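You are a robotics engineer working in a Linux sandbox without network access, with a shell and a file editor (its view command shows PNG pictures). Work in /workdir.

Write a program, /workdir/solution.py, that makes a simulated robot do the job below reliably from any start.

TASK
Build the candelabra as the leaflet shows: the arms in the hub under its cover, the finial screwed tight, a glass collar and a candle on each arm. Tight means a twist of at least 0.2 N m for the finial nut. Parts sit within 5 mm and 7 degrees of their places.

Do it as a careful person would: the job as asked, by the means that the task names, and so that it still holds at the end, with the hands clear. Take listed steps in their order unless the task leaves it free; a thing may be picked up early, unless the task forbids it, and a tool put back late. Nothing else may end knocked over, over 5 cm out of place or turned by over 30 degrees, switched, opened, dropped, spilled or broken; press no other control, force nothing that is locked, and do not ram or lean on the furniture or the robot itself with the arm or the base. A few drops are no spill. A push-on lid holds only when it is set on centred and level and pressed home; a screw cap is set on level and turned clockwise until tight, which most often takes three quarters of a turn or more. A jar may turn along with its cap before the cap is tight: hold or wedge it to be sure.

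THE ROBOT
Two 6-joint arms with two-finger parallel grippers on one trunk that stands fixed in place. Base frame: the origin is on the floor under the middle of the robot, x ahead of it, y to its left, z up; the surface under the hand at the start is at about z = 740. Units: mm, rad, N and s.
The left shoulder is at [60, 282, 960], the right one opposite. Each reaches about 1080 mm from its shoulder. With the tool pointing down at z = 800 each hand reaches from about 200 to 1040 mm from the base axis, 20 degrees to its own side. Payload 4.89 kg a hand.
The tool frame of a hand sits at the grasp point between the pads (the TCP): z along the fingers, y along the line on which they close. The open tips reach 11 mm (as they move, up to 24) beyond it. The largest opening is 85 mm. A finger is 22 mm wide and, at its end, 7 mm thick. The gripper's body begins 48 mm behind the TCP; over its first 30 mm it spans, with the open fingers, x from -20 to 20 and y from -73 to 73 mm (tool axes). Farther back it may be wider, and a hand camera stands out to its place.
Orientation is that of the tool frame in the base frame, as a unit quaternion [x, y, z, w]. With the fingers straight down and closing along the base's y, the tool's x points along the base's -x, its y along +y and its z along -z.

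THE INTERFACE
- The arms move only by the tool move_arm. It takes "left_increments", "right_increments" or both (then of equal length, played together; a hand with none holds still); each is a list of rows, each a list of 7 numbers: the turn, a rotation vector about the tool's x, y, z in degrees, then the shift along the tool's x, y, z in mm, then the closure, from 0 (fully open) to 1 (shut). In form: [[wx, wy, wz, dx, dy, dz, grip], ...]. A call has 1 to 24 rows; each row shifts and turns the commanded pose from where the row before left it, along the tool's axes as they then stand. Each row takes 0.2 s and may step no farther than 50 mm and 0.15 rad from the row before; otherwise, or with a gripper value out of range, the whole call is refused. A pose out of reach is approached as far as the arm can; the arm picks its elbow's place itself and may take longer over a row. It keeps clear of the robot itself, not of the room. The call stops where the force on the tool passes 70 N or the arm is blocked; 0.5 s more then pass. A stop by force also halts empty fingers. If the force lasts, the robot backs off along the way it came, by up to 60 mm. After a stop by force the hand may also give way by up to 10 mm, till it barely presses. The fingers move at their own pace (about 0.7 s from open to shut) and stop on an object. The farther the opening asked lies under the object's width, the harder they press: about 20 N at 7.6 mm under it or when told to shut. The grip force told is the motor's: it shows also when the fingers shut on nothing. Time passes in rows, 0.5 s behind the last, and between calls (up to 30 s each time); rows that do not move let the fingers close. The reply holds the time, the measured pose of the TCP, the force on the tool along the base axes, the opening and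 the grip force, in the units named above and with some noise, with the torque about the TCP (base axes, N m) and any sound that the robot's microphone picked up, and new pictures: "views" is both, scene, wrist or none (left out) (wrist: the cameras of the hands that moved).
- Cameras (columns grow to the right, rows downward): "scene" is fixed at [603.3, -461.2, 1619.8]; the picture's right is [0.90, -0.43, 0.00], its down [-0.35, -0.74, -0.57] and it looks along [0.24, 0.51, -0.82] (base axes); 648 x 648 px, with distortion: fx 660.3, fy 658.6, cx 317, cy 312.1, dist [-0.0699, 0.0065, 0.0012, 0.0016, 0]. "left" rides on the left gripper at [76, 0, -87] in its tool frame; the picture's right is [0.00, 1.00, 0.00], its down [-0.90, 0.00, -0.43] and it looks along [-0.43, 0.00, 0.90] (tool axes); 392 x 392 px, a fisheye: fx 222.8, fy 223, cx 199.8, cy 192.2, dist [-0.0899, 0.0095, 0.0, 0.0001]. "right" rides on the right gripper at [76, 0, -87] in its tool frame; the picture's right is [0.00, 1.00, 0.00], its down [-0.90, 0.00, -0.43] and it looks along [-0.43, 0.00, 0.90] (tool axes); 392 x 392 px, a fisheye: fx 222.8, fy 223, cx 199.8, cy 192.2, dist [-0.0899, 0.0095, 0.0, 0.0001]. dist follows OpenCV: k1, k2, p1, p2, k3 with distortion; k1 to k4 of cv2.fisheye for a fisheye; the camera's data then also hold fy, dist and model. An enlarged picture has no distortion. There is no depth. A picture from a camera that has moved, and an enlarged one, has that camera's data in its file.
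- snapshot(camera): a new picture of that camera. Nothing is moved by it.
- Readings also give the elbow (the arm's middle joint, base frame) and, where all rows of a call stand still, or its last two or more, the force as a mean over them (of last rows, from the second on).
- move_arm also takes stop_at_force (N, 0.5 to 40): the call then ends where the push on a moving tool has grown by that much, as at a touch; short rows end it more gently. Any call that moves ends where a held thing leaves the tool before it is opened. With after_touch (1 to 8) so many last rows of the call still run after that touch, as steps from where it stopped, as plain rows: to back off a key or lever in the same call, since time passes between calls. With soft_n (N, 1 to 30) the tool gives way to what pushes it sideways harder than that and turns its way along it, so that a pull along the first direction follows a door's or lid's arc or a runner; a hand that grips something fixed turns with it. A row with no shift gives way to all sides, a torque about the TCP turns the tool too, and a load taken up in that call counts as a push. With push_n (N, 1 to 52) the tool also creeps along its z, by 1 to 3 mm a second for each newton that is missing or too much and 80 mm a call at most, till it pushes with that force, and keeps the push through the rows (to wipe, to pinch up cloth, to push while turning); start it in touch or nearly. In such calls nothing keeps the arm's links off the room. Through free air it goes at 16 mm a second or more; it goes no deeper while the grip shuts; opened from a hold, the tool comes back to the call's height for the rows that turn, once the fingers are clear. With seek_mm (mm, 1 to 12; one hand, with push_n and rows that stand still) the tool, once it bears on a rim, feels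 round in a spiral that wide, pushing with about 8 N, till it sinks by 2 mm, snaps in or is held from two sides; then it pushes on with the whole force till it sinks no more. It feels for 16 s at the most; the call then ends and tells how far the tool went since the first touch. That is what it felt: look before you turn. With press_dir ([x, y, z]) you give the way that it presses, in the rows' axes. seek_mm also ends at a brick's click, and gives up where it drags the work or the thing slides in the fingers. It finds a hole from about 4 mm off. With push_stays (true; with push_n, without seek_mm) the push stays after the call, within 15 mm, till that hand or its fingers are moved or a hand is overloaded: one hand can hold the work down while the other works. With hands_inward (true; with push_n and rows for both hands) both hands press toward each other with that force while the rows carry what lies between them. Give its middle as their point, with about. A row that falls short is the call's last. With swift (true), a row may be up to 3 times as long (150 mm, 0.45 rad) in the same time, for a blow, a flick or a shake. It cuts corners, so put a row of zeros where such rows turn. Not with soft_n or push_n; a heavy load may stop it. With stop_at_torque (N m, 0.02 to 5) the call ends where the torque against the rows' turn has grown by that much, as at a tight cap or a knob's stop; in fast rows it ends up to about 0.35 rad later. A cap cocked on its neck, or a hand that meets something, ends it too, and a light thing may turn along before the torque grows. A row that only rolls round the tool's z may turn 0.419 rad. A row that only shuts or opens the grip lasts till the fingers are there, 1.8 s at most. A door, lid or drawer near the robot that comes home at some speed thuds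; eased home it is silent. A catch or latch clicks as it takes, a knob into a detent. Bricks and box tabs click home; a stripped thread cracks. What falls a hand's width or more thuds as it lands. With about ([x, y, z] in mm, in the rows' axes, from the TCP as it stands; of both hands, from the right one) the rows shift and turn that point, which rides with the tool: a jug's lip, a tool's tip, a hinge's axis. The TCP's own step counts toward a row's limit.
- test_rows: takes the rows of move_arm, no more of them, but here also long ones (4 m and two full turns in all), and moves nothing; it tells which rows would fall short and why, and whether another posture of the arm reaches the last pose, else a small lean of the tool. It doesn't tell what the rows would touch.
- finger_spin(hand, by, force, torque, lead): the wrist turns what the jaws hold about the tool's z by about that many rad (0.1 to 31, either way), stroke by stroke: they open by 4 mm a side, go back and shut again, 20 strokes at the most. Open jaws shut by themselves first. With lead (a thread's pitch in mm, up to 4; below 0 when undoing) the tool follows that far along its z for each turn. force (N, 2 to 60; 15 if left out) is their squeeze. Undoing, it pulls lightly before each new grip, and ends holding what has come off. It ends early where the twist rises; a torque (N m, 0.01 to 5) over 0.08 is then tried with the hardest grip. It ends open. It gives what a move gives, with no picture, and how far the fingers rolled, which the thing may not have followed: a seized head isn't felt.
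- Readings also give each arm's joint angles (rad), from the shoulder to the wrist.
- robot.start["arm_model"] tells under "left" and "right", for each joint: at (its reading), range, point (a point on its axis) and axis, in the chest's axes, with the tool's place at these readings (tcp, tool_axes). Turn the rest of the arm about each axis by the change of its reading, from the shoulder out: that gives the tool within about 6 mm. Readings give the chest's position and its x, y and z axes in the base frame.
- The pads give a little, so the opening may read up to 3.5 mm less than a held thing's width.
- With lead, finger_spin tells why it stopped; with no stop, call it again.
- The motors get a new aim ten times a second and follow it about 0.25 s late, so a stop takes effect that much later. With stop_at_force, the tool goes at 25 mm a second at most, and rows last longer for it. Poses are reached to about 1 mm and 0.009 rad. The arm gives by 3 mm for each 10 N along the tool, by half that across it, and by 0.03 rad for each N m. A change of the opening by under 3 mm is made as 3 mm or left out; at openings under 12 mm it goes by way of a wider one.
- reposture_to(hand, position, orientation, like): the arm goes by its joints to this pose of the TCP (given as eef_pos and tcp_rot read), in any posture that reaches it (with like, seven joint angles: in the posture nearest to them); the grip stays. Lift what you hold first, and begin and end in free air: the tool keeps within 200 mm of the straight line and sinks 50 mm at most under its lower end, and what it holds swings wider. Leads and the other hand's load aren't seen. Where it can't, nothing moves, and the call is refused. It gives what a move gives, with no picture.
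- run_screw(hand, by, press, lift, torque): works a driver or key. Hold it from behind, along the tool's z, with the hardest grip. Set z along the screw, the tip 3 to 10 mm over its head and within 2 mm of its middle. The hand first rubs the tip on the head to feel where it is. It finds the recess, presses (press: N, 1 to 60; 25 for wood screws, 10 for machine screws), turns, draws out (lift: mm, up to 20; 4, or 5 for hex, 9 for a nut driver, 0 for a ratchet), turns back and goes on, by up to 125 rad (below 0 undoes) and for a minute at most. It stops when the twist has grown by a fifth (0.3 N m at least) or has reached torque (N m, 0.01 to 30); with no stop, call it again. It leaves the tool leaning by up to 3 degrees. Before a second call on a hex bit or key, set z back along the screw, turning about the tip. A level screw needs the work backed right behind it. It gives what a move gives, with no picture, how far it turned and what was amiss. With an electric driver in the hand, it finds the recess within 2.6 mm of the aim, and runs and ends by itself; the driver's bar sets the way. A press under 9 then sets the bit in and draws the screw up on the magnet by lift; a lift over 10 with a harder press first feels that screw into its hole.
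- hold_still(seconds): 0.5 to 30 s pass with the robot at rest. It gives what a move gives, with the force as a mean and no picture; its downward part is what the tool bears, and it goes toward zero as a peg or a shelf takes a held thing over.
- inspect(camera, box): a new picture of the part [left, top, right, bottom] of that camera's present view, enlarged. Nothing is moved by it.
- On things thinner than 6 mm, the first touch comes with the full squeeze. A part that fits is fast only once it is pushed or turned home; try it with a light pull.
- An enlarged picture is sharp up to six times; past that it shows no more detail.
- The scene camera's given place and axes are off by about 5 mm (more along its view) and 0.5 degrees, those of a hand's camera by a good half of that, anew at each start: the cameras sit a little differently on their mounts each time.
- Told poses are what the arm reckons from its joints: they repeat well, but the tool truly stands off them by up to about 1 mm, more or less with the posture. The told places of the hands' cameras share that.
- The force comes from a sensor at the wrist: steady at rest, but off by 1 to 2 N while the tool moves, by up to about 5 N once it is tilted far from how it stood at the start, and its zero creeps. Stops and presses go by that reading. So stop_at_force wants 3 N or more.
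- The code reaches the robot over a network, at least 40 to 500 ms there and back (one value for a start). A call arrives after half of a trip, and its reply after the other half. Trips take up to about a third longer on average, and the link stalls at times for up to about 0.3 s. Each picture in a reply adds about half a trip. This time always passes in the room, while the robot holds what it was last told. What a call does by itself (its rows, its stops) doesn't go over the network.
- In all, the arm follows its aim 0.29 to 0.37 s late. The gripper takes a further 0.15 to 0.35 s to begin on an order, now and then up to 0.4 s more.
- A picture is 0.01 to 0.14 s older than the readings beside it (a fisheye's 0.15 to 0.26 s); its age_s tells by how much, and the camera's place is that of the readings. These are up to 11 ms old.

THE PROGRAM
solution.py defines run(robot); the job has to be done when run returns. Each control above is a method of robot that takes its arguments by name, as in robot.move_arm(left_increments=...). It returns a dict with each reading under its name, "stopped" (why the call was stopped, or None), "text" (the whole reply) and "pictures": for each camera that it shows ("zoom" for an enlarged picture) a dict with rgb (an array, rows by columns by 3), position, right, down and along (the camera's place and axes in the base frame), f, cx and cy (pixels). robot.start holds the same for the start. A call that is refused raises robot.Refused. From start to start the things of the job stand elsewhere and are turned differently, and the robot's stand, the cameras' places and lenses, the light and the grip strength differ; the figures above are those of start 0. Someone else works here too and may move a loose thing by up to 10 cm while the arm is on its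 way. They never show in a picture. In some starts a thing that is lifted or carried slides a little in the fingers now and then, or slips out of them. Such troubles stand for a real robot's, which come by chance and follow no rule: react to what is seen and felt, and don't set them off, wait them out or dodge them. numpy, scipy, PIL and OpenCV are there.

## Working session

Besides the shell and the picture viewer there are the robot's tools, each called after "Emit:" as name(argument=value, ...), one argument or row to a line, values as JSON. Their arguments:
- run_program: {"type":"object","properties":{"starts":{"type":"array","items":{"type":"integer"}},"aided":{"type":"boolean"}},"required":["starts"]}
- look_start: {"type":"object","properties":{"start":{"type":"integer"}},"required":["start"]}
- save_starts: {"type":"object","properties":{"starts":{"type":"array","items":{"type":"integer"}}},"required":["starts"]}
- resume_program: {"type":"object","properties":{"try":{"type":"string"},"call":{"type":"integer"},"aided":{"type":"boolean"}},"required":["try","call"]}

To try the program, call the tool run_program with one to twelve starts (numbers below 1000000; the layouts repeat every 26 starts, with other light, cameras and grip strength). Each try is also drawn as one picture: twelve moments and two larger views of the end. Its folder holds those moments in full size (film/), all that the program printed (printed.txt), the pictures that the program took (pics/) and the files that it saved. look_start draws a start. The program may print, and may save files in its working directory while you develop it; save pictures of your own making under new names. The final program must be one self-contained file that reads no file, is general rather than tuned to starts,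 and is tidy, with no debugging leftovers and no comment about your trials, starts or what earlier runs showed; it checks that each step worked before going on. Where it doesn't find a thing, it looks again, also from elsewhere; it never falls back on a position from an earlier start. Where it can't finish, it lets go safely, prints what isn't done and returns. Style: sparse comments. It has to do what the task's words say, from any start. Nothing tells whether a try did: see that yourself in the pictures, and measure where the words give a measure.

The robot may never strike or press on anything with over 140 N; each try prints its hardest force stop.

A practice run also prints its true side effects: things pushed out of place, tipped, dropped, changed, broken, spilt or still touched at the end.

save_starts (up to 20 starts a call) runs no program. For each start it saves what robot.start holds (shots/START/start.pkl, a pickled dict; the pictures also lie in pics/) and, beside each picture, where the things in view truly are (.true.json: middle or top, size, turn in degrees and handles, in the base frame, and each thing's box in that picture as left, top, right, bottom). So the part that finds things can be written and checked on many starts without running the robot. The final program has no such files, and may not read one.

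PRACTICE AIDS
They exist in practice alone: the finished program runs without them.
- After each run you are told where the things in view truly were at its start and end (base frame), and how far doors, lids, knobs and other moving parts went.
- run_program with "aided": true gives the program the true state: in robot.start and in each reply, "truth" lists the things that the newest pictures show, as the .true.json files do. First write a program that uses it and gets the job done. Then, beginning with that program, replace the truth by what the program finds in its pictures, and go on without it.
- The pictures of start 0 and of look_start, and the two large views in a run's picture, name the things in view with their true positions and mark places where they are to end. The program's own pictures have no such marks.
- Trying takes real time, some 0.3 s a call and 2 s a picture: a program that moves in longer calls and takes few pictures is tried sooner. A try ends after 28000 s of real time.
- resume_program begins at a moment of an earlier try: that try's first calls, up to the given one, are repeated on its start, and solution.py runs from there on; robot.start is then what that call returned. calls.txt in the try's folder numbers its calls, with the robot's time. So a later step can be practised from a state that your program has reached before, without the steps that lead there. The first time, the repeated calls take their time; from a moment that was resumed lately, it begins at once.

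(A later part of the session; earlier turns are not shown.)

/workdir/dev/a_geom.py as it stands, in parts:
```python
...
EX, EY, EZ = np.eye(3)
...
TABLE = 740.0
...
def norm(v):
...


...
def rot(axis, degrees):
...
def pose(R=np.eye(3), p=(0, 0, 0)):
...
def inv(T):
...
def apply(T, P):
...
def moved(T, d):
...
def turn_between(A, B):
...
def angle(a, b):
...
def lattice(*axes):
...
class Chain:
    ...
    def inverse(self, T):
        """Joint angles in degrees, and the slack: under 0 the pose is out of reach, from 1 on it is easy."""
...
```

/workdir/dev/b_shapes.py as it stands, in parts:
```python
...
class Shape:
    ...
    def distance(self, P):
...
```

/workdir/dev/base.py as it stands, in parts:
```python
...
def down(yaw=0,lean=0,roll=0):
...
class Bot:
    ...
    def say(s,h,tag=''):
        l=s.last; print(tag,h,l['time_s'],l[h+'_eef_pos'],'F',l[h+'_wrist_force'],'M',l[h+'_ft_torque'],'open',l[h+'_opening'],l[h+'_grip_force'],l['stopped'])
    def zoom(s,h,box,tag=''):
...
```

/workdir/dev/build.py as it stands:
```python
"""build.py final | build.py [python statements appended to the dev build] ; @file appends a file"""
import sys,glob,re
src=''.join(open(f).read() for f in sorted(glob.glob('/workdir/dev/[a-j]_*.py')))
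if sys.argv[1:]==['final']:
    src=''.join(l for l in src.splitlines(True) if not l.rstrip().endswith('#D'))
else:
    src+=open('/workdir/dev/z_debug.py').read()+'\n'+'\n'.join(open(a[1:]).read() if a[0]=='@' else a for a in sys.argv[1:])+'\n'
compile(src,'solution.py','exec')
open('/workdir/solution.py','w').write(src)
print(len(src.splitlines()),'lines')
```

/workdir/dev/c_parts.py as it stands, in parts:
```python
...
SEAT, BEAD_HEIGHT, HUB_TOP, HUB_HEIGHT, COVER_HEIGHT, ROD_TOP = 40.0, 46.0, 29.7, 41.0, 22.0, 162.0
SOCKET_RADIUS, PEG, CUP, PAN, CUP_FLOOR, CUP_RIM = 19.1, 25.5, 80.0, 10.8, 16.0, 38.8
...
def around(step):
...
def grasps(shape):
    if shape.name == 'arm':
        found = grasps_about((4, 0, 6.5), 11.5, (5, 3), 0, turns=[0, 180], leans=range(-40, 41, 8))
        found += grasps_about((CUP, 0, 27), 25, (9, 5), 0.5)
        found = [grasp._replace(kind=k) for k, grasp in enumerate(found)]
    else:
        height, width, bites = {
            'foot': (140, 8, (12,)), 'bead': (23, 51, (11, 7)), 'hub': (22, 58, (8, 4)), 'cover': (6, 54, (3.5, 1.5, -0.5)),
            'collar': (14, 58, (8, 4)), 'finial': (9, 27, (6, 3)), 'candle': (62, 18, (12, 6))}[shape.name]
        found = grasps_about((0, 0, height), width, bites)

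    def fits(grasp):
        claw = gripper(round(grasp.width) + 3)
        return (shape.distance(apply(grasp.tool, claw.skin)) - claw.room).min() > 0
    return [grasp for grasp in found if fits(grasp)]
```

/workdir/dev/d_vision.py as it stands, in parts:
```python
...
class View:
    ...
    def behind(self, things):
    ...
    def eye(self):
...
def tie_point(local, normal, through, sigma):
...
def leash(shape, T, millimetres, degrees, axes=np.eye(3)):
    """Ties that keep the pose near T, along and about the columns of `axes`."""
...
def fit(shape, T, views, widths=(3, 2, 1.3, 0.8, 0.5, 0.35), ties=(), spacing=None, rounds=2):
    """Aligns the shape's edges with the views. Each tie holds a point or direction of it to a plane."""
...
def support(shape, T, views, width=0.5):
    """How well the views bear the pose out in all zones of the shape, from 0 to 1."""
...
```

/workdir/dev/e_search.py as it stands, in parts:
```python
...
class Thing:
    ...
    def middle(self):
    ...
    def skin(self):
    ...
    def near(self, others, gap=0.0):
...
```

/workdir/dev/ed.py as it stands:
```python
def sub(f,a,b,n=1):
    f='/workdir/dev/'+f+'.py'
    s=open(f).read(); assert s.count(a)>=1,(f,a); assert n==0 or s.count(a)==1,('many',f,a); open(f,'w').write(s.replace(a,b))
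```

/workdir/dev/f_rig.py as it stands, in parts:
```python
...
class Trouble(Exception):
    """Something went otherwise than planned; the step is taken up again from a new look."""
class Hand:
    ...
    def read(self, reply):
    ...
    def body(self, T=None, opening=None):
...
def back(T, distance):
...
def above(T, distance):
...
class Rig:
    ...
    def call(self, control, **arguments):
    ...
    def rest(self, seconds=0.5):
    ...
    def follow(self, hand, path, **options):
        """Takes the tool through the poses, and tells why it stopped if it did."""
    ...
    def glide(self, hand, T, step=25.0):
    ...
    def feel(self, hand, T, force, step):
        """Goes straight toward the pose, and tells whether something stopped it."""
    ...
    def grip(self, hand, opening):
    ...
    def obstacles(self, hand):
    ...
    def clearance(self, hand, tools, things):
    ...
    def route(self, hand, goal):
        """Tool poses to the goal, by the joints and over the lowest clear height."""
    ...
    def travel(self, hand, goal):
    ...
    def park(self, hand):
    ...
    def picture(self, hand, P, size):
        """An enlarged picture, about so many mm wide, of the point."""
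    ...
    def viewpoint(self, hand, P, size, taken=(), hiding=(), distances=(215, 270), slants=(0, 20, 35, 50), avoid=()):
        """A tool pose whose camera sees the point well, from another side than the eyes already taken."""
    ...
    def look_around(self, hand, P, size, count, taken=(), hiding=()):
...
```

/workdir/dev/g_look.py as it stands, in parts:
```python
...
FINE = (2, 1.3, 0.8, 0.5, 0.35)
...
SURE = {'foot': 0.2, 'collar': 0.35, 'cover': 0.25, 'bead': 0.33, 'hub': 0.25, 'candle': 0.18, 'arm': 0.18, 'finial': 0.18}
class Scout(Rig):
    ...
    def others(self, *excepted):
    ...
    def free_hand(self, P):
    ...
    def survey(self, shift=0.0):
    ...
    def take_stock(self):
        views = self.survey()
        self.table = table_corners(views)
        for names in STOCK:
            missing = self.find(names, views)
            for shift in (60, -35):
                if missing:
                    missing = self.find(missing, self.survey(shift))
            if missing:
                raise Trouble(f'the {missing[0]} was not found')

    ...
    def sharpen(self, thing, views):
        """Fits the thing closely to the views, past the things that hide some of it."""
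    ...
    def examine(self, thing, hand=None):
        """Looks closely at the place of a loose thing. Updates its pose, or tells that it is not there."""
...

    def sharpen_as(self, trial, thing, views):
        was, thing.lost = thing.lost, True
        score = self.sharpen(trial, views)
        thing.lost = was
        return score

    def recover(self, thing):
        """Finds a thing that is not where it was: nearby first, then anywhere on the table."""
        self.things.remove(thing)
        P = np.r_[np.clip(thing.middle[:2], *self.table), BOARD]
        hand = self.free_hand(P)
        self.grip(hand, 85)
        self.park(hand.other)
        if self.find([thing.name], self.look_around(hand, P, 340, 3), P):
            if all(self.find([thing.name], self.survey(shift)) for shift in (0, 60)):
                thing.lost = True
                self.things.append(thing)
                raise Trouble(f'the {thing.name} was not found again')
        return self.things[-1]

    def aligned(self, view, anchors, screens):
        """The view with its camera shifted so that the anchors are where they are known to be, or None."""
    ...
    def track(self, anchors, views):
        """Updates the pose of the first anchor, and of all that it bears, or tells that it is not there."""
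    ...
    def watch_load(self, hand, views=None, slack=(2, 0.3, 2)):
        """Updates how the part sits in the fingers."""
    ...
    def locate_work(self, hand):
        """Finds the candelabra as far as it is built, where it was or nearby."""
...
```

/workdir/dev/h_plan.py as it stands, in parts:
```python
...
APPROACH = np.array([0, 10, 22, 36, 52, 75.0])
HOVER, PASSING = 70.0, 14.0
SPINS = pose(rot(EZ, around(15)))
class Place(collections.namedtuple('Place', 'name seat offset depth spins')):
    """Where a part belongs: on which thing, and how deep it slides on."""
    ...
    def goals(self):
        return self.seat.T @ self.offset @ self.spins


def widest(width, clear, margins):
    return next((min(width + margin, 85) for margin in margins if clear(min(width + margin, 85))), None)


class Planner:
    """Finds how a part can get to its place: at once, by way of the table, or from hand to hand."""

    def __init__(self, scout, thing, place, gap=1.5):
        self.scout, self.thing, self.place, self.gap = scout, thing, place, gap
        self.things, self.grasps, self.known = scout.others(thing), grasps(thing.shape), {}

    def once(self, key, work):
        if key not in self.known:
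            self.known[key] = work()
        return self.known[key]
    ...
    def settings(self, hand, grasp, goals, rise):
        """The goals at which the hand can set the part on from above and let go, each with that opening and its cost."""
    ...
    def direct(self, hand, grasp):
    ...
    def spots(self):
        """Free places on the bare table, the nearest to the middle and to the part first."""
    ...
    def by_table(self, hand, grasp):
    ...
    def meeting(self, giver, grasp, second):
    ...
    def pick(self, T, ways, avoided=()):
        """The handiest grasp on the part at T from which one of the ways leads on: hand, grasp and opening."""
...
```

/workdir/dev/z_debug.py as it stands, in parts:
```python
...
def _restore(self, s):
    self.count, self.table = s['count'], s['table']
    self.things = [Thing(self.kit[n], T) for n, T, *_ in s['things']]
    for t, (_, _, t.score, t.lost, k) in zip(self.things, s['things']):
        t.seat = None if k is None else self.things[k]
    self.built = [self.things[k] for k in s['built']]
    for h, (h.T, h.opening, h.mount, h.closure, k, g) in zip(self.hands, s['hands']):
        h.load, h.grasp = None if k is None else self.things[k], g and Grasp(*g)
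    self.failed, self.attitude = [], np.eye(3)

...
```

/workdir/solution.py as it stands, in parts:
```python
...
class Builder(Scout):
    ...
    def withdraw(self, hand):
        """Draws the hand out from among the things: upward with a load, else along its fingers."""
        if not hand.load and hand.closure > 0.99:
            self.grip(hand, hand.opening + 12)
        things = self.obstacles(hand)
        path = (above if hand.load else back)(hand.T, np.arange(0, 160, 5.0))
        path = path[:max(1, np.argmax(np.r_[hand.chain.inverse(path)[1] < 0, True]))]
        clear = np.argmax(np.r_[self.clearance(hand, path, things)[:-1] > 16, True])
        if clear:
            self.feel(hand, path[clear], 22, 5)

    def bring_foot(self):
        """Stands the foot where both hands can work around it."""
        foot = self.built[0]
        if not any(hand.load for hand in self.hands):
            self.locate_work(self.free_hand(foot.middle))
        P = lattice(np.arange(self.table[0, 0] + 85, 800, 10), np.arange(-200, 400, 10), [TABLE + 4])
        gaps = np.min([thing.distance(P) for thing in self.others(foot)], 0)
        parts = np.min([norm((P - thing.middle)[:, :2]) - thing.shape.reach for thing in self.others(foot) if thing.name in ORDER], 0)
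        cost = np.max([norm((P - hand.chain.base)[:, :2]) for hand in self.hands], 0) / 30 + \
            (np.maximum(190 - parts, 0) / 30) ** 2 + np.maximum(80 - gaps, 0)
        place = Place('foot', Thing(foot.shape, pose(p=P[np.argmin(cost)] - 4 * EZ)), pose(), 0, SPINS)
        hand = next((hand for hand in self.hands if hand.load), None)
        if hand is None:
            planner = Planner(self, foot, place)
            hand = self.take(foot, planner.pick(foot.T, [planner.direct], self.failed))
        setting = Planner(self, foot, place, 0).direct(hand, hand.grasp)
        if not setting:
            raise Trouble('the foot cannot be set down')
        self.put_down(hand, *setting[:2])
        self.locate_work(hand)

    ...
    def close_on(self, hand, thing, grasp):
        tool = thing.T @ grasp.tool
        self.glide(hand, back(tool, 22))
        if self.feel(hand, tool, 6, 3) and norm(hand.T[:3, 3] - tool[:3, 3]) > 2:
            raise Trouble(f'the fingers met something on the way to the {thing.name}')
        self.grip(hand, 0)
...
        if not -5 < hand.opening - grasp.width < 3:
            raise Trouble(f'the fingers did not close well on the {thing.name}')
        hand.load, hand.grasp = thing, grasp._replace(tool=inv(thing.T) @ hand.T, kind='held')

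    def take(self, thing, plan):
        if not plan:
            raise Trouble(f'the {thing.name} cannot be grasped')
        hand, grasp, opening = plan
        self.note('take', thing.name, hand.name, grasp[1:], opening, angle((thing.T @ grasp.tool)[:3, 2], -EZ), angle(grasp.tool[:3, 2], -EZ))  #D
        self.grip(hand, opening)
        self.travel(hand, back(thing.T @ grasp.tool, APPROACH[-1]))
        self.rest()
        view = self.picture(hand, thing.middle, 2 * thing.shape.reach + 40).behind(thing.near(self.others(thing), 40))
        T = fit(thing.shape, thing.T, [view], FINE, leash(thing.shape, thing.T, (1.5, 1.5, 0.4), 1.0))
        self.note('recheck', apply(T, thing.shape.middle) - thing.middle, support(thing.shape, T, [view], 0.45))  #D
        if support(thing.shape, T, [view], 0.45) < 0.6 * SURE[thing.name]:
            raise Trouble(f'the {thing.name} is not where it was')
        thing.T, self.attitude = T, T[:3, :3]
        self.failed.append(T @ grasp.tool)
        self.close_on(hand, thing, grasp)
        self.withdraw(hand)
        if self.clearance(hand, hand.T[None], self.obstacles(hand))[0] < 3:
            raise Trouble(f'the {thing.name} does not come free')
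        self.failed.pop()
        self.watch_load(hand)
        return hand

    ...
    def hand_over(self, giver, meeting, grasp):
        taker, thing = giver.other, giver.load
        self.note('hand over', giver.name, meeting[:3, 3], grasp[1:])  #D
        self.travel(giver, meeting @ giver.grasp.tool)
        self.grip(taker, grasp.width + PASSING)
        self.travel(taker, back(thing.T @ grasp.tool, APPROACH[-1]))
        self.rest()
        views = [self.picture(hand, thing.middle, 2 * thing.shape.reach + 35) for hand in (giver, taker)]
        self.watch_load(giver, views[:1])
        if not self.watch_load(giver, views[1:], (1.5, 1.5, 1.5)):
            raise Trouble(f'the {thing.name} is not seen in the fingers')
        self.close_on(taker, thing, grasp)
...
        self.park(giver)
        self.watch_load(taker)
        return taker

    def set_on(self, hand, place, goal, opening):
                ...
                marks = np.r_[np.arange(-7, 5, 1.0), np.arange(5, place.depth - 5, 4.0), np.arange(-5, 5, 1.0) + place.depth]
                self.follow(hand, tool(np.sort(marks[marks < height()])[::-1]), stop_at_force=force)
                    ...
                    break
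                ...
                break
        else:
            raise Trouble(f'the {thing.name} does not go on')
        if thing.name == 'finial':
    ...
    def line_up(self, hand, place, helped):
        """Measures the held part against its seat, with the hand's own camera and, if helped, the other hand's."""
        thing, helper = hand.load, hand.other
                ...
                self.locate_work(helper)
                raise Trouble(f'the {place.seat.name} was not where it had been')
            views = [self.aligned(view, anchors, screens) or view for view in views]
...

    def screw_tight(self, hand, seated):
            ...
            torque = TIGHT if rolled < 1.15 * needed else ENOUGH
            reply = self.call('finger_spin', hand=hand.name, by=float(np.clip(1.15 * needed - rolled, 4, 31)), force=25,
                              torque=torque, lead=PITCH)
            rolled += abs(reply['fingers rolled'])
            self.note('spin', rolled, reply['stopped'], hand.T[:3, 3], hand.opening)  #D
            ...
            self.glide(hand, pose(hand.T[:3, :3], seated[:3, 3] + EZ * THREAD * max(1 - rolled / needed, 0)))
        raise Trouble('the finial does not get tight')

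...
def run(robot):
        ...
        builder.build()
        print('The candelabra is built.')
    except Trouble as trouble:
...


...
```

Emit:
run_program(
  starts=[0],
  aided=true,
)

```text
start 0: the program ran to its end; ended at 584 s after 351 calls; force stops 0; side effects: cand arm1 is still touched; picture: runs/018_start0/film.png
truly, at the start (base frame, mm): candelabra foot middle [866.0, 149.0, 821.0], turned -130.0 degrees; glass bead middle [736.0, 297.0, 771.0], turned -71.0 degrees; hub cover middle [657.0, -151.0, 756.0], turned 37.0 degrees; arm hub middle [893.0, 303.0, 769.0], turned -147.0 degrees; candelabra arm middle [628.0, 431.0, 756.0], turned 120.0 degrees; glass collar middle [769.0, -82.0, 758.0], turned 180.0 degrees; short candle middle [873.0, -89.0, 795.0], turned -80.0 degrees; candelabra arm middle [786.0, 451.0, 784.0], turned -91.0 degrees; glass collar middle [823.0, -183.0, 758.0], turned -94.0 degrees; short candle middle [886.0, -163.0, 795.0], turned -80.0 degrees; candelabra arm middle [940.0, 435.0, 755.0], turned -75.0 degrees; glass collar middle [818.0, -261.0, 758.0], turned -80.0 degrees; short candle middle [900.0, -237.0, 795.0], turned -80.0 degrees; finial nut middle [727.0, -262.0, 761.0], turned 56.0 degrees; parts board middle [803.0, -178.0, 752.0], turned -80.0 degrees; parts board middle [785.0, 399.0, 754.0], turned -91.0 degrees
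truly, at the end (base frame, mm): candelabra foot middle [686.0, 99.0, 821.0], turned -145.0 degrees; glass bead middle [686.0, 100.0, 803.0], turned -86.0 degrees; hub cover middle [657.0, -151.0, 756.0], turned 37.0 degrees; arm hub middle [686.0, 100.0, 847.0], turned -165.0 degrees; candelabra arm middle [628.0, 431.0, 756.0], turned 120.0 degrees; glass collar middle [769.0, -82.0, 758.0], turned 180.0 degrees; short candle middle [873.0, -89.0, 795.0], turned -80.0 degrees; candelabra arm middle [703.0, 36.0, 890.0], turned -75.0 degrees; glass collar middle [823.0, -183.0, 758.0], turned -94.0 degrees; short candle middle [886.0, -163.0, 795.0], turned -80.0 degrees; candelabra arm middle [940.0, 435.0, 755.0], turned -75.0 degrees; glass collar middle [818.0, -261.0, 758.0], turned -80.0 degrees; short candle middle [900.0, -237.0, 795.0], turned -80.0 degrees; finial nut middle [727.0, -262.0, 761.0], turned 56.0 degrees; parts board middle [803.0, -178.0, 752.0], turned -80.0 degrees; parts board middle [785.0, 399.0, 754.0], turned -91.0 degrees
Trying again: the arm slipped out of the fingers
Trying again: the arm cannot be brought to its place in this grasp
(0.5, 0, 0) [np.float64(-6.8)] [-0.3  0.3] [-0.2  0.4 -0.4] | (-0.5, 0, 0) [np.float64(-5.7)] [ 0.2 -0.5] [ 0.5  0.2 -0.7] | (1, 0, 0) [np.float64(-0.9), np.float64(-6.1)] [-0.5 -0.3] [-2.9  0.3  0.5] | (-1, 0, 0) [np.float64(-6.8)] [ 0.3 -0.1] [ 0.4  0.1 -0.4] | (1.5, 0, 0) [np.float64(0.7), np.float64(0.4)] [ 0.1 -0.1] [ 0.8 -0.3  1. ] | (-1.5, 0, 0) [np.float64(-6.0)] [ 0.2 -0.3] [ 0.5  0.2 -0.9] | (2.2, 0, 0) [np.float64(0.5), np.float64(0.4)] [-0.4  0.4] [ 0.2 -0.1  0.4] | (-2.2, 0, 0) [np.float64(-0.5), np.float64(-6.7)] [ 0.6 -0.2] [2.7 1.1 0.5] | 
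(0, 0.5, 0) [np.float64(-6.4)] [-0.4  0.6] [-0.2  0.3 -0.8] | (0, -0.5, 0) [np.float64(0.2), np.float64(-6.9)] [-0.2  0.2] [ 0.5 -0.  -0.9] | (0, 1, 0) [np.float64(0.3), np.float64(-7.0)] [-0.2 -0.3] [-0.  -0.5 -0.7] | (0, -1, 0) [np.float64(0.5), np.float64(0.5)] [0.1 0.2] [ 0.8 -0.2  0.5] | (0, 1.5, 0) [np.float64(-6.5)] [-0.1 -1.1] [ 0.1  0.1 -0.8] | (0, -1.5, 0) [np.float64(0.6), np.float64(0.5)] [0.3 0.1] [0.4 0.5 0.2] | (0, 2.2, 0) [np.float64(-0.6), np.float64(-6.0)] [-0.1 -0.2] [-1.3 -2.1  0.3] | (0, -2.2, 0) [np.float64(0.7), np.float64(0.6)] [-0.   0.3] [-0.2  0.1  0.2] | 
(0, 0, 4) [np.float64(-6.6)] [0.  0.6] [ 0.   0.4 -0.4] | (0, 0, -4) [np.float64(-0.4), np.float64(-6.7)] [ 0.1 -0.6] [-0.  -0.1 -0.2] | (0, 0, 8) [np.float64(-0.2), np.float64(-0.5)] [-0.4  0.4] [-0.  -0.1  0.4] | 
seek [-0.42 -0.65  0.06] stopped in row 3 (right hand): it sank and bears again, or is held from two sides; the commanded pose is now the measured one stopped in row 3 (right hand): it sank and bears again, or is held from two sides; the commanded pose is now the measured one 572.6
seek [ 0.11  0.   -0.55] stopped in row 3 (right hand): it sank and bears again, or is held from two sides; the commanded pose is now the measured one stopped in row 3 (right hand): it sank and bears again, or is held from two sides; the commanded pose is now the measured one 581.9
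[([686.0, 99.0, 821.0], -145.0), ([686.0, 100.0, 847.0], -165.0)]
halted at 3 507s
```

```bash
cd /workdir; cat runs/018_start0/printed.txt; grep -v -e aligned -e found runs/018_start0/log.txt | cut -c1-150 | tail -22
```

```text
Trying again: the arm slipped out of the fingers
Trying again: the arm cannot be brought to its place in this grasp
(0.5, 0, 0) [np.float64(-6.8)] [-0.3  0.3] [-0.2  0.4 -0.4] | (-0.5, 0, 0) [np.float64(-5.7)] [ 0.2 -0.5] [ 0.5  0.2 -0.7] | (1, 0, 0) [np.float64(-0.9), np.float64(-6.1)] [-0.5 -0.3] [-2.9  0.3  0.5] | (-1, 0, 0) [np.float64(-6.8)] [ 0.3 -0.1] [ 0.4  0.1 -0.4] | (1.5, 0, 0) [np.float64(0.7), np.float64(0.4)] [ 0.1 -0.1] [ 0.8 -0.3  1. ] | (-1.5, 0, 0) [np.float64(-6.0)] [ 0.2 -0.3] [ 0.5  0.2 -0.9] | (2.2, 0, 0) [np.float64(0.5), np.float64(0.4)] [-0.4  0.4] [ 0.2 -0.1  0.4] | (-2.2, 0, 0) [np.float64(-0.5), np.float64(-6.7)] [ 0.6 -0.2] [2.7 1.1 0.5] | 
(0, 0.5, 0) [np.float64(-6.4)] [-0.4  0.6] [-0.2  0.3 -0.8] | (0, -0.5, 0) [np.float64(0.2), np.float64(-6.9)] [-0.2  0.2] [ 0.5 -0.  -0.9] | (0, 1, 0) [np.float64(0.3), np.float64(-7.0)] [-0.2 -0.3] [-0.  -0.5 -0.7] | (0, -1, 0) [np.float64(0.5), np.float64(0.5)] [0.1 0.2] [ 0.8 -0.2  0.5] | (0, 1.5, 0) [np.float64(-6.5)] [-0.1 -1.1] [ 0.1  0.1 -0.8] | (0, -1.5, 0) [np.float64(0.6), np.float64(0.5)] [0.3 0.1] [0.4 0.5 0.2] | (0, 2.2, 0) [np.float64(-0.6), np.float64(-6.0)] [-0.1 -0.2] [-1.3 -2.1  0.3] | (0, -2.2, 0) [np.float64(0.7), np.float64(0.6)] [-0.   0.3] [-0.2  0.1  0.2] | 
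(0, 0, 4) [np.float64(-6.6)] [0.  0.6] [ 0.   0.4 -0.4] | (0, 0, -4) [np.float64(-0.4), np.float64(-6.7)] [ 0.1 -0.6] [-0.  -0.1 -0.2] | (0, 0, 8) [np.float64(-0.2), np.float64(-0.5)] [-0.4  0.4] [-0.  -0.1  0.4] | 
seek [-0.42 -0.65  0.06] stopped in row 3 (right hand): it sank and bears again, or is held from two sides; the commanded pose is now the measured one stopped in row 3 (right hand): it sank and bears again, or is held from two sides; the commanded pose is now the measured one 572.6
seek [ 0.11  0.   -0.55] stopped in row 3 (right hand): it sank and bears again, or is held from two sides; the commanded pose is now the measured one stopped in row 3 (right hand): it sank and bears again, or is held from two sides; the commanded pose is now the measured one 581.9
[([686.0, 99.0, 821.0], -145.0), ([686.0, 100.0, 847.0], -165.0)]
halted at 3 507s
 227   345s down [841.39 26.90 768.08] [0.00 -0.80 0.50]
 229   346s TROUBLE the arm cannot be brought to its place in this grasp
 229   346s CHECKPOINT trouble 3 t= 390.50
 237   356s examined arm (([886.50 19.48 753.49], 85.46, 0.35), ([857.95 42.21 756.23], 71.66, 0.06), ([850.60 37.12 764.05], 66.48, 0.06))
 237   356s    truth arm at [886.50 19.48 753.49] err [-0.50 -0.52 0.49] tilt 85.46 85 yaw 7.88 7.00
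 237   357s take arm left (25, 0.50, 218) 51 20.95 105.00
 241   362s recheck [-0.04 0.71 0.12] 0.39
 244   365s gripped arm 25.60 [-0.20 -0.30 -0.20] 19.90
 247   367s load arm 0.33 [-0.66 -0.03 -0.46] [0.90 -5.07 -0.60]
 247   367s hand over left [681.51 306.56 875.57] (11.50, 0.00, 10)
 253   376s load arm 0.31 [0.03 -0.05 0.14] [0.21 0.23 -0.01]
 253   376s load arm 0.44 [1.70 -1.42 1.66] [-1.29 4.41 0.89]
 256   380s gripped arm 12.00 [1.40 -0.40 0.80] 20.00
 261   386s load arm 0.30 [-0.02 0.35 -0.08] [0.03 0.05 0.22]
 261   386s set on arm right [691.23 80.51 856.00] 29.50 0.22
 265   391s load arm 0.35 [0.03 -0.03 0.12] [-0.01 -0.46 0.01]
 265   391s tracked hub [-0.18 -0.69 0.31] [-0.25 0.04 0.29] 0.55
 273   401s load arm 0.30 [-0.76 0.05 0.44] [-0.10 0.61 -0.08]
 273   401s tracked hub [-0.36 0.65 0.08] [0.09 -0.28 -0.58] 0.54
 273   401s tracked hub [-0.02 0.02 0.04] [0.01 0.05 0.51] 0.64
 273   401s load arm 0.41 [1.62 -0.15 -0.10] [-0.17 0.23 -0.05]
 274   402s CHECKPOINT hover 3 t= 464.70
```

```bash
cd /workdir; grep -v -e aligned runs/018_start0/log.txt | cut -c1-170 | sed -n '18,200p' | head -82 | tail -52; grep -B3 -A1 'left the tool' runs/018_start0/trace.txt | cut -c1-200
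```

```text
 124   217s set on bead left [686.06 99.43 779.94] 69 29.33
 128   221s load bead 0.49 [-0.34 -0.05 0.34] [0.10 0.08 -0.06]
 128   221s tracked foot [-0.25 0.49 0.12] [0.00 -0.00 0.00] 0.52
 129   223s CHECKPOINT hover 1 t= 222.60
 131   229s lowered 17.81 [0.50 0.20 -2.00] [-0.03 0.00 0.00]
 132   231s lowered 1.11 [0.80 -0.60 0.00] [0.05 0.00 0.08]
 136   234s confirm bead [0.20 0.50 0.22] [0.05 0.42 -0.00] 0.53
 136   234s    truth bead at [685.82 99.92 803.05] err [-0.18 -0.08 0.05] tilt 0.00 0 yaw -15.00 -86.00
 136   234s CHECKPOINT step 2 t= 238.80
 143   241s examined hub (([892.80 303.09 769.02], 0.04, 0.66), ([892.80 303.09 769.02], 0.04, 0.66), ([885.52 341.27 768.03], 18.80, 0.06))
 143   241s    truth hub at [892.80 303.09 769.02] err [-0.20 0.09 0.02] tilt 0.04 0 yaw 63.10 -147.00
 143   242s take hub left (58, 0.00, (8, 0)) 84 0.04 0.00
 146   245s recheck [-0.01 -0.12 0.60] 0.66
 149   248s gripped hub 57.60 [0.20 -0.10 0.10] 19.20
 152   251s load hub 0.57 [0.20 0.15 -0.36] [-0.08 0.19 -0.02]
 152   251s set on hub left [685.81 99.92 826.05] 76 0.25
 156   256s load hub 0.62 [-0.01 -0.02 -0.05] [0.04 -0.10 -0.00]
 156   256s tracked foot [0.47 -0.96 0.25] [-0.00 0.00 0.00] 0.47
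 157   257s CHECKPOINT hover 2 t= 269.10
 159   262s lowered 1.42 [-0.70 0.10 0.60] [-0.01 -0.07 0.00]
 163   265s confirm hub [-0.11 -0.11 0.85] [-0.09 -0.04 0.32] 0.54
 163   265s    truth hub at [686.29 98.96 846.80] err [0.29 -0.04 -0.20] tilt 0.00 0 yaw 45.00 -165.00
 163   265s CHECKPOINT step 3 t= 281.70
 170   273s examined arm (([785.49 450.67 784.28], 0.55, 0.40), ([785.49 450.67 784.28], 0.55, 0.40), ([785.49 450.67 784.28], 0.55, 0.40))
 170   273s    truth arm at [785.49 450.67 784.28] err [-0.51 -0.33 0.28] tilt 0.55 0 yaw -91.07 -91.00
 170   273s take arm left (11.50, 0.00, 10) 37.50 0.55 0.00
 174   279s recheck [0.23 -0.86 0.16] 0.39
 177   281s gripped arm 12.00 [0.20 -0.40 0.40] 20.00
 180   285s load arm 0.30 [0.43 -0.21 -0.09] [0.19 -0.57 0.08]
 180   285s set on arm left [691.23 80.51 856.00] 29.50 0.76
 181   286s TROUBLE the arm slipped out of the fingers
 181   286s CHECKPOINT trouble 3 t= 311.30
 192   299s found arm [743.97 411.29 760.61] 0.31
 198   307s examined arm (([744.37 410.92 760.96], 85.33, 0.35), ([744.37 410.92 760.96], 85.33, 0.35), ([747.98 441.14 769.30], 55.94, 0.07))
 198   307s    truth arm at [744.37 410.92 760.96] err [-0.63 -0.08 -0.04] tilt 85.33 85 yaw -56.49 -57.00
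 198   309s take arm left (25, 0.50, 193) 51 8.54 90.00
 202   313s recheck [0.41 0.89 0.32] 0.39
 205   317s gripped arm 25.30 [0.00 -0.80 1.00] 19.70
 208   320s load arm 0.40 [0.93 0.47 -1.29] [0.16 0.35 0.01]
 208   320s hand over left [679.29 299.08 866.40] (11.50, 0.00, 10)
 214   329s load arm 0.30 [0.21 0.10 -0.11] [0.39 -0.90 -0.40]
 214   330s load arm 0.44 [1.14 -0.68 1.31] [-0.42 0.57 0.61]
 217   334s gripped arm 12.00 [0.60 -0.60 1.70] 19.90
 222   339s load arm 0.29 [-0.02 0.07 0.18] [-0.00 0.89 -0.02]
 222   339s put down arm [840.73 26.75 765.50]
 225   343s load arm 0.33 [-0.32 -0.14 0.94] [0.05 0.41 0.03]
 227   345s down [841.39 26.90 768.08] [0.00 -0.80 0.50]
 229   346s TROUBLE the arm cannot be brought to its place in this grasp
 229   346s CHECKPOINT trouble 3 t= 390.50
 237   356s examined arm (([886.50 19.48 753.49], 85.46, 0.35), ([857.95 42.21 756.23], 71.66, 0.06), ([850.60 37.12 764.05], 66.48, 0.06))
 237   356s    truth arm at [886.50 19.48 753.49] err [-0.50 -0.52 0.49] tilt 85.46 85 yaw 7.88 7.00
 237   357s take arm left (25, 0.50, 218) 51 20.95 105.00
178 t=308.1 move_arm {'left_increments': 7, 'stop_at_force': 22} [785.8, 492.1, 839.5] [0.2, -0.4, -1.0] [0.08, 0.01, -0.03] 12.0  left joints allow a turn about the tool's z of: [1.047, -4.887]
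179 t=309.2 hold_still {'seconds': 0.5}   
180 t=309.2 inspect {'camera': 'left'}   
181 t=311.3 move_arm {'left_increments': 15} [787.8, 404.3, 908.7] [0.0, -0.4, -0.4] [0.04, 0.01, -0.02] 0.0 stopped in row 5 (left hand): the held thing left the tool; the commanded pose is now the m
182 t=312.6 move_arm {'left_increments': 1} [787.8, 404.7, 908.4] [0.2, 0.0, -0.5] [-0.01, 0.04, -0.03] 12.0  left joints allow a turn about the tool's z of: [1.222, -4.712]
```

```bash
cd /workdir; cat > dev/i_job.py <<'E'


# ---------------------------------------------------------------- building

ORDER = ['foot', 'bead', 'hub'] + ['arm'] * 3 + ['cover', 'finial'] + ['collar'] * 3 + ['candle'] * 3
STACK = dict(zip(('bead', 'hub', 'cover', 'finial'), np.cumsum([SEAT, BEAD_HEIGHT, HUB_HEIGHT, COVER_HEIGHT])))
THREAD, PITCH, TIGHT, ENOUGH = 8.0, 1.25, 0.32, 0.25
SAG = 1.5


class Mover(Scout):
    """Takes parts up, passes them on and sets them down."""

    @property
    def carrier(self):
        return next((hand for hand in self.hands if hand.load), None)

    def withdraw(self, hand):
        """Draws the hand out from among the things: upward with a load, else along its fingers."""
        if not hand.load and hand.closure > 0.99:
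            self.grip(hand, hand.opening + 12)
        things = self.obstacles(hand)
        path = (above if hand.load else back)(hand.T, np.arange(0, 160, 5.0))
        path = path[:max(1, np.argmax(np.r_[hand.chain.inverse(path)[1] < 0, True]))]
        clear = np.argmax(np.r_[self.clearance(hand, path, things)[:-1] > 16, True])
        if clear:
            self.feel(hand, path[clear], 22, 5)

    def close_on(self, hand, thing, grasp):
        tool = thing.T @ grasp.tool
        self.glide(hand, back(tool, 22))
        if self.feel(hand, tool, 6, 3) and norm(hand.T[:3, 3] - tool[:3, 3]) > 2:
            raise Trouble(f'the fingers met something on the way to the {thing.name}')
        self.grip(hand, 0)
        self.note('gripped', thing.name, hand.opening, hand.force, self.last[hand.name + '_grip_force'])  #D
        if not -5 < hand.opening - grasp.width < 3:
            raise Trouble(f'the fingers did not close well on the {thing.name}')
        hand.load, hand.grasp = thing, grasp._replace(tool=inv(thing.T) @ hand.T, kind='held')

    def take(self, thing, hand, grasp, opening):
        self.note('take', thing.name, hand.name, grasp[1:], opening, angle((thing.T @ grasp.tool)[:3, 2], -EZ), angle(grasp.tool[:3, 2], -EZ))  #D
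        self.failed.append(thing.T @ grasp.tool)
        self.grip(hand, opening)
        self.travel(hand, back(thing.T @ grasp.tool, APPROACH[-1]))
        self.rest()
        view = self.picture(hand, thing.middle, 2 * thing.shape.reach + 40).behind(thing.near(self.others(thing), 40))
        T = fit(thing.shape, thing.T, [view], FINE, leash(thing.shape, thing.T, (1.5, 1.5, 0.4), 1.0))
        self.note('recheck', apply(T, thing.shape.middle) - thing.middle, support(thing.shape, T, [view], 0.45))  #D
        if support(thing.shape, T, [view], 0.45) < 0.6 * SURE[thing.name]:
            raise Trouble(f'the {thing.name} is not where it was')
        thing.T, self.attitude = T, T[:3, :3]
        self.close_on(hand, thing, grasp)
        self.withdraw(hand)
        if self.clearance(hand, hand.T[None], self.obstacles(hand))[0] < 3:
            raise Trouble(f'the {thing.name} does not come free')
        self.failed.pop()
        self.watch_load(hand)
        return hand

    def let_go(self, hand, opening):
        hand.load = None
        self.grip(hand, opening)
        self.glide(hand, back(hand.T, APPROACH[-1]))

    def put_down(self, hand, goal, opening):
        self.note('put down', hand.load.name, goal[:3, 3])  #D
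        self.travel(hand, above(goal @ hand.grasp.tool, 25))
        self.watch_load(hand)
        self.glide(hand, above(goal @ hand.grasp.tool, 5))
        self.feel(hand, above(goal @ hand.grasp.tool, -4), 3, 0.8)
        self.note('down', hand.load.T[:3, 3], hand.force)  #D
        hand.load.T = moved(goal, (hand.load.T[:3, 3] - goal[:3, 3]) * [1, 1, 0])
        self.let_go(hand, opening)

    def lay_aside(self, hand):
        """Puts the held part on a free place of the table, if it can in the way that it lay before."""
        shape, planner = hand.load.shape, Planner(self, hand.load, None, 0.0)
        for R, spot in itertools.product([self.attitude, *rot(EX, [0, 90, -90])], planner.spots()):
            goals = moved(SPINS @ pose(R, -R @ shape.middle), spot)
            goals = above(goals, TABLE - apply(goals[0], shape.skin)[:, 2].min())
            if setting := next(planner.settings(hand, hand.grasp, goals, 25), None):
                return self.put_down(hand, *setting[:2])

    def hand_over(self, giver, meeting, grasp):
        taker, thing = giver.other, giver.load
        self.note('hand over', giver.name, meeting[:3, 3], grasp[1:])  #D
        self.travel(giver, meeting @ giver.grasp.tool)
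        self.grip(taker, grasp.width + PASSING)
        self.travel(taker, back(thing.T @ grasp.tool, APPROACH[-1]))
        self.rest()
        views = [self.picture(hand, thing.middle, 2 * thing.shape.reach + 35) for hand in (giver, taker)]
        self.watch_load(giver, views[:1])
        if not self.watch_load(giver, views[1:], (1.5, 1.5, 1.5)):
            raise Trouble(f'the {thing.name} is not seen in the fingers')
        self.close_on(taker, thing, grasp)
        self.let_go(giver, giver.grasp.width + PASSING)
        self.park(giver)
        self.watch_load(taker)
        return taker


class Builder(Mover):
    """Goes through the leaflet's steps."""
    tight = False

    def build(self):
        self.persist(self.take_stock)
        self.built.append(next(thing for thing in self.things if thing.name == 'foot'))
        self.persist(self.bring_foot)
        self.checkpoint()  #D
        self.assemble()

    def assemble(self):
        for _ in range(3):
            while self.missing():
                self.persist(self.add_part)
                if self.made('finial') and not self.tight:
                    self.persist(self.tighten)
                self.checkpoint()  #D
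            self.persist(self.review)
            if not self.missing():
                return
        raise Trouble('parts do not stay in their places')

    def made(self, name):
        return [thing for thing in self.built if thing.name == name]

    def missing(self):
        return [name for k, name in enumerate(ORDER) if ORDER[:k].count(name) >= len(self.made(name))]

    def persist(self, step):
        self.failed = []
        for attempt in range(10):
            try:
                for hand in self.hands if attempt else ():
                    self.withdraw(hand)
                return step()
            except Trouble as trouble:
                print(f'Trying again, as {trouble}.')
                self.note('TROUBLE', str(trouble))  #D
                self.halt(trouble)  #D
                last = trouble
        raise last

    def bring_foot(self):
        """Stands the foot where both hands can work around it."""
        foot, hand = self.built[0], self.carrier
        if not hand:
            self.locate_work(self.free_hand(foot.middle))
        P = lattice(np.arange(self.table[0, 0] + 85, 800, 10), np.arange(-200, 400, 10), [TABLE + 4])
        gaps = np.min([thing.distance(P) for thing in self.others(foot)], 0)
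        parts = np.min([norm((P - t.middle)[:, :2]) - t.shape.reach for t in self.others(foot) if t.name in ORDER], 0)
        cost = np.max([norm((P - h.chain.base)[:, :2]) for h in self.hands], 0) / 30 + \
            (np.maximum(190 - parts, 0) / 30) ** 2 + np.maximum(80 - gaps, 0)
        place = Place('foot', Thing(foot.shape, pose(p=P[np.argmin(cost)] - 4 * EZ)), pose(), 0, SPINS)
        if not hand:
            planner = Planner(self, foot, place)
            if not (plan := planner.pick(foot.T, [planner.direct], self.failed)):
                return
            hand = self.take(foot, *plan)
        if not (setting := Planner(self, foot, place, -1).direct(hand, hand.grasp)):
            self.lay_aside(hand)
            raise Trouble('the foot cannot be set down there')
        self.put_down(hand, *setting[:2])
        self.locate_work(hand)

    def places(self, name):
        """The free places for such a part, the farthest from the hand that is likely to bring it first."""
        if name in STACK:
            return [Place(name, self.built[0], pose(p=STACK[name] * EZ), ROD_TOP - STACK[name], SPINS)]
        if name == 'arm':
            sockets = pose(rot(EZ, around(120))) @ pose(p=(SOCKET_RADIUS, 0, HUB_TOP))
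            places = [Place(name, self.made('hub')[0], socket, PEG, pose()[None]) for socket in sockets]
        else:
            height = PAN if name == 'collar' else CUP_FLOOR
            places = [Place(name, arm, pose(p=(CUP, 0, height)), CUP_RIM - height, SPINS) for arm in self.made('arm')]
        places = [place for place in places if all(norm(place.point - thing.T[:3, 3]) > 15 for thing in self.made(name))]
        return sorted(places, key=lambda place: -norm(place.point - self.hands[1].chain.base))

    def add_part(self):
        name, count = self.missing()[0], len(self.built)
        for _ in range(4):
            if hand := self.carrier or self.fetch(name):
                self.deliver(hand)
            if len(self.built) > count:
                return
        raise Trouble(f'the {name} did not get to its place')

    def fetch(self, name):
        """Takes up such a part and returns the hand; or None, if a part that was lost turns out to sit in its place."""
        loose = [thing for thing in self.things if thing.name == name and thing not in self.built]
        loose.sort(key=lambda thing: (not thing.lost, -round(thing.skin[:, 2].max() / 15), thing.middle[0]))
        for thing in loose:
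            self.park(self.free_hand(thing.middle).other)
            place = min(self.places(name), key=lambda place: norm(place.point - thing.T[:3, 3]))
            if norm((place.point - thing.T[:3, 3])[:2]) < 40 and thing.T[2, 3] > place.point[2] - 10:
                self.locate_work(self.free_hand(place.point))
                if self.examine_on(thing, place) and place.holds(thing):
                    return self.accept(thing, place)
            elif not thing.lost:
                thing.lost = not self.examine(thing)
            if thing.lost:
                thing = self.recover(thing)
            for gap, place in itertools.product((1.5, 0), self.places(name)):
                planner = Planner(self, thing, place, gap)
                if plan := planner.pick(thing.T, [planner.direct, planner.by_table, planner.by_hands, planner.by_both], self.failed):
                    return self.take(thing, *plan)
        raise Trouble(f'no {name} can be grasped')

    def deliver(self, hand):
        thing = hand.load
        for _ in range(3):
            planners = [Planner(self, thing, place, gap) for place in self.places(thing.name) for gap in (0.3, -1.3)]
            for planner in planners:
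                if setting := planner.direct(hand, hand.grasp):
                    return self.set_on(hand, planner.place, *setting[:2])
            if setting := planners[0].by_table(hand, hand.grasp):
                return self.put_down(hand, *setting[:2])
            passings = (way(hand, hand.grasp) for planner in planners for way in (planner.by_hands, planner.by_both))
            if not (passing := next(filter(None, passings), None)):
                break
            hand = self.hand_over(hand, *passing[:2])
        self.lay_aside(hand)
        raise Trouble(f'the {thing.name} cannot be brought to its place in this grasp')

    def set_on(self, hand, place, goal, opening):
        thing, spin = hand.load, inv(place.seat.T) @ goal
        self.note('set on', thing.name, hand.name, goal[:3, 3], opening, angle((goal @ hand.grasp.tool)[:3, 2], -EZ))  #D
        self.travel(hand, place.lifted(spin, place.depth + HOVER) @ hand.grasp.tool)
        self.line_up(hand, place, False)
        for attempt in range(3):
            self.glide(hand, place.lifted(spin, place.depth + 6) @ hand.grasp.tool, 15)
            if attempt or thing.name == 'arm':
                self.line_up(hand, place, True)
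                self.glide(hand, place.lifted(spin, place.depth + 4) @ hand.grasp.tool)
            self.checkpoint('hover', spin=spin, opening=opening)  #D
            if self.lower(hand, place, spin):
                break
            self.feel(hand, above(hand.T, place.depth + 4 - place.height(thing)), 10, 4)
        else:
            raise Trouble(f'the {thing.name} does not go on')
        thing.T = place.lifted(spin, THREAD * (thing.name == 'finial')) @ pose(rot(EY, SAG * (thing.name == 'arm')))
        self.let_go(hand, opening)
        self.confirm(hand, thing)
        self.accept(thing, place)
        self.park(hand.other)

    def accept(self, thing, place):
        thing.seat = place.seat
        self.built.append(thing)

    def line_up(self, hand, place, helped):
        """Measures the held part against its seat, with the hand's own camera and, if helped, the other hand's."""
        thing, helper = hand.load, hand.other
        entry = place.point + place.depth * EZ
        anchors = [place.seat] + [part for part in self.built[-1:] if place.name in STACK and part.name in STACK]
        views = []
        if helped:
            tool = self.viewpoint(helper, entry + 3 * EZ, 25, [apply(hand.T, hand.mount[:3, 3])], hand.body() + [thing] + self.built,
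                                  slants=(50, 62, 72), avoid=hand.body(above(hand.T, -place.depth - 10), 85))
            if tool is not None and self.route(helper, tool) is not None:
                self.grip(helper, 85)
                self.travel(helper, tool)
                self.rest()
                views.append(self.picture(helper, entry + 5 * EZ, 110))
        if not views:
            self.rest()
        views.append(self.picture(hand, entry - 10 * EZ, 130))
        if not self.watch_load(hand, [self.picture(hand, thing.middle, 2 * thing.shape.reach + 25)]) and not helped:
            self.line_up(hand, place, True)
        screens = [thing] + [part for part in self.built if part not in anchors]
        for _ in range(len(views)):
            if not self.track(anchors, [view.behind(screens) for view in views]):
                self.locate_work(helper)
                raise Trouble(f'the {place.seat.name} was not where it had been')
            views = [self.aligned(view, anchors, screens) or view for view in views] if helped else views
        if len(views) > 1:
            self.watch_load(hand, views, (2, 2, 2))

    def lower(self, hand, place, spin):
        """Slides the held part down to its seat, feeling for the hole if it meets the rim. Tells whether it got there."""
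        thing = hand.load
        home = 2.0 + THREAD * (thing.name == 'finial')
        marks = np.unique(np.r_[np.arange(-7, 5, 1.0), np.arange(5, place.depth - 5, 4.0), np.arange(-5, 5, 1.0) + place.depth])[::-1]
        for force in (4, 8, 8):
            self.follow(hand, place.lifted(spin, marks[marks < place.height(thing)]) @ hand.grasp.tool, stop_at_force=force)
            self.note('lowered', place.height(thing), hand.force, hand.torque)  #D
            if place.height(thing) < home:
                return True
            if force > 4 and place.height(thing) > place.depth - 2.5:
                self.call('move_arm', **{hand.name + '_increments': [[0, 0, 0, 0, 0, 0, 1]] * 3}, push_n=8, seek_mm=4,
                          press_dir=(-EZ @ hand.T[:3, :3]).tolist())
                self.note('sought', inv(place.lifted(spin, 0)) @ thing.T[:, 3], self.last['stopped'])  #D
                if place.height(thing) > place.depth - 2.5:
                    break
                hand.grasp = hand.grasp._replace(tool=inv(place.lifted(spin, place.height(thing))) @ hand.T)
                if place.height(thing) < home:
                    return True
        return False

    def confirm(self, hand, thing):
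        """Checks that the part, just let go, is where it should be."""
        self.rest()
        view = self.picture(hand, thing.middle, 2 * thing.shape.reach + 50).behind(thing.near(self.built, 100))
        ties = [tie_point(np.zeros(3), axis, thing.T[:3, 3], 0.8) for axis in np.eye(3)] + leash(thing.shape, thing.T, 20, 2)
        T = fit(thing.shape, thing.T, [view], (3,) + FINE, ties)
        score, off = support(thing.shape, T, [view], 0.45), T[:3, 3] - thing.T[:3, 3]
        self.note('confirm', thing.name, off, np.degrees(turn_between(thing.T, T)), score)  #D
        if score < 0.8 * SURE[thing.name] or norm(off) > 2.5:
            raise Trouble(f'the {thing.name} does not seem to sit in its place')
        if thing.name == 'arm':
            thing.T = T
        self.compare(thing)  #D

    def tighten(self):
        """Spins the finial down its thread until the wrist feels the torque."""
        foot, finial = self.built[0], self.made('finial')[0]
        if self.failed:
            self.locate_work(self.free_hand(foot.middle))
        self.failed.append(finial.T)
        place = self.places('finial')[0]
        planner, grasp = Planner(self, finial, place, 0.3), next(g for g in grasps(finial.shape) if g.kind == (6, 0))
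        hands = [hand for hand in self.hands if planner.direct(hand, grasp)]
        if not hands:
            raise Trouble('the finial is out of reach')
        hand = min(hands, key=lambda hand: norm(hand.T[:3, 3] - finial.middle))
        goal, opening, _ = planner.direct(hand, grasp)
        spin, height = inv(foot.T) @ goal, np.clip(place.height(finial), 0, THREAD)
        self.grip(hand, opening)
        self.travel(hand, back(place.lifted(spin, height) @ grasp.tool, APPROACH[-1]))
        self.rest()
        anchors = [foot, *self.made('cover'), finial]
        if not self.track(anchors, [self.picture(hand, finial.middle, 110).behind(self.made('arm') + self.made('hub'))]):
            raise Trouble('the finial is not where it was')
        self.glide(hand, back(place.lifted(spin, height) @ grasp.tool, 25))
        left = 2 * np.pi * height / PITCH
        for _ in range(6):
            finial.T = place.lifted(spin, max(left, 0) * PITCH / 2 / np.pi)
            self.feel(hand, pose(hand.T[:3, :3], (finial.T @ grasp.tool)[:3, 3]), 6, 3)
            reply = self.call('finger_spin', hand=hand.name, by=float(np.clip(left + 6, 4, 31)), force=25,
                              torque=TIGHT if left > -5 else ENOUGH, lead=PITCH)
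            left -= abs(reply['fingers rolled'])
            self.note('spin', left, reply['stopped'], hand.T[:3, 3], hand.opening)  #D
            if 'torque' in (reply['stopped'] or ''):
                break
        else:
            raise Trouble('the finial does not get tight')
        finial.T = place.lifted(spin, 0)
        self.let_go(hand, opening)
        self.confirm(hand, finial)
        self.tight = True
        self.locate_work(hand)

    def review(self):
        """Looks the finished candelabra over, takes parts that have left it off the list, and clears the hands."""
        hand = self.free_hand(self.built[0].middle)
        self.park(hand.other)
        views = self.look_around(hand, self.made('finial')[0].middle, 300, 2)
        for thing in self.made('candle') + self.made('collar'):
            seen = [view.behind([part for part in self.built if part is not thing]) for view in views]
            T = fit(thing.shape, thing.T, seen, (3,) + FINE, leash(thing.shape, thing.T, 2, 2))
            self.note('review', thing.name, T[:3, 3] - thing.T[:3, 3], support(thing.shape, T, seen))  #D
            if support(thing.shape, T, seen) < SURE[thing.name] or norm(T[:3, 3] - thing.T[:3, 3]) > 4:
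                self.built.remove(thing)
        self.park(hand)


def run(robot):
    builder = Builder(robot)
    try:
        builder.build()
        print('The candelabra is built.')
    except Trouble as trouble:
        print(f'Stopped, as {trouble}. Not done: {", ".join(builder.missing())}')
E
python3 - <<'E'
exec(open('dev/ed.py').read())
sub('h_plan','''        return self.seat.T @ self.offset @ self.spins
''','''        return self.seat.T @ self.offset @ self.spins

    @property
    def point(self):
        return apply(self.seat.T, self.offset[:3, 3])

    def lifted(self, goal, height):
        """The part's pose so high over a goal, which is given in the frame of the seat."""
        return self.seat.T @ goal @ pose(p=np.multiply.outer(height, EZ))

    def height(self, thing):
        return (thing.T[:3, 3] - self.point) @ self.seat.T[:3, 2]

    def holds(self, thing):
        off = thing.T[:3, 3] - self.point
        return norm(off[:2]) < 3 and off[2] < (10 if self.name == 'finial' else 2.5) and angle(thing.T[:3, 2], EZ) < 6
''')
sub('c_parts',"11.5, (5, 3), 0,","11.5, (4.5, 3), 0,")
sub('g_look','''    def sharpen_as(''','''    def examine_on(self, thing, place):
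        """Looks whether the thing is at its place or on the way down to it, and updates its pose."""
        hand, shape, goal = self.free_hand(place.point), thing.shape, place.goals[0]
        thing.lost = True
        self.grip(hand, 85)
        views = self.look_around(hand, apply(goal, shape.middle), 2 * shape.reach + 70, 2, (), self.built)
        pool = [Thing(shape, above(goal, height)) for height in np.arange(0, min(place.depth, 40) + 4, 4)]
        best = max(pool, key=lambda trial: self.sharpen(trial, views))
        self.note('examined on', thing.name, best.T[:3, 3] - place.point, angle(best.T[:3, 2], EZ), best.score)  #D
        if best.score > SURE[thing.name]:
            thing.T, thing.lost = best.T, False
        return not thing.lost

    def sharpen_as(''')
sub('g_look','''        return self.things[-1]
''','''        self.examine(self.things[-1])
        return self.things[-1]
''')
sub('g_look',"""        views = self.survey()
""","""        self.things, views = [], self.survey()
""")
sub('z_debug',"    self.failed, self.attitude = [], np.eye(3)","    self.failed, self.attitude, self.tight = [], np.eye(3), len(self.built) > 8")
E
python3 dev/build.py "MAX_TROUBLES=7"
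```

```text
2032 lines
```

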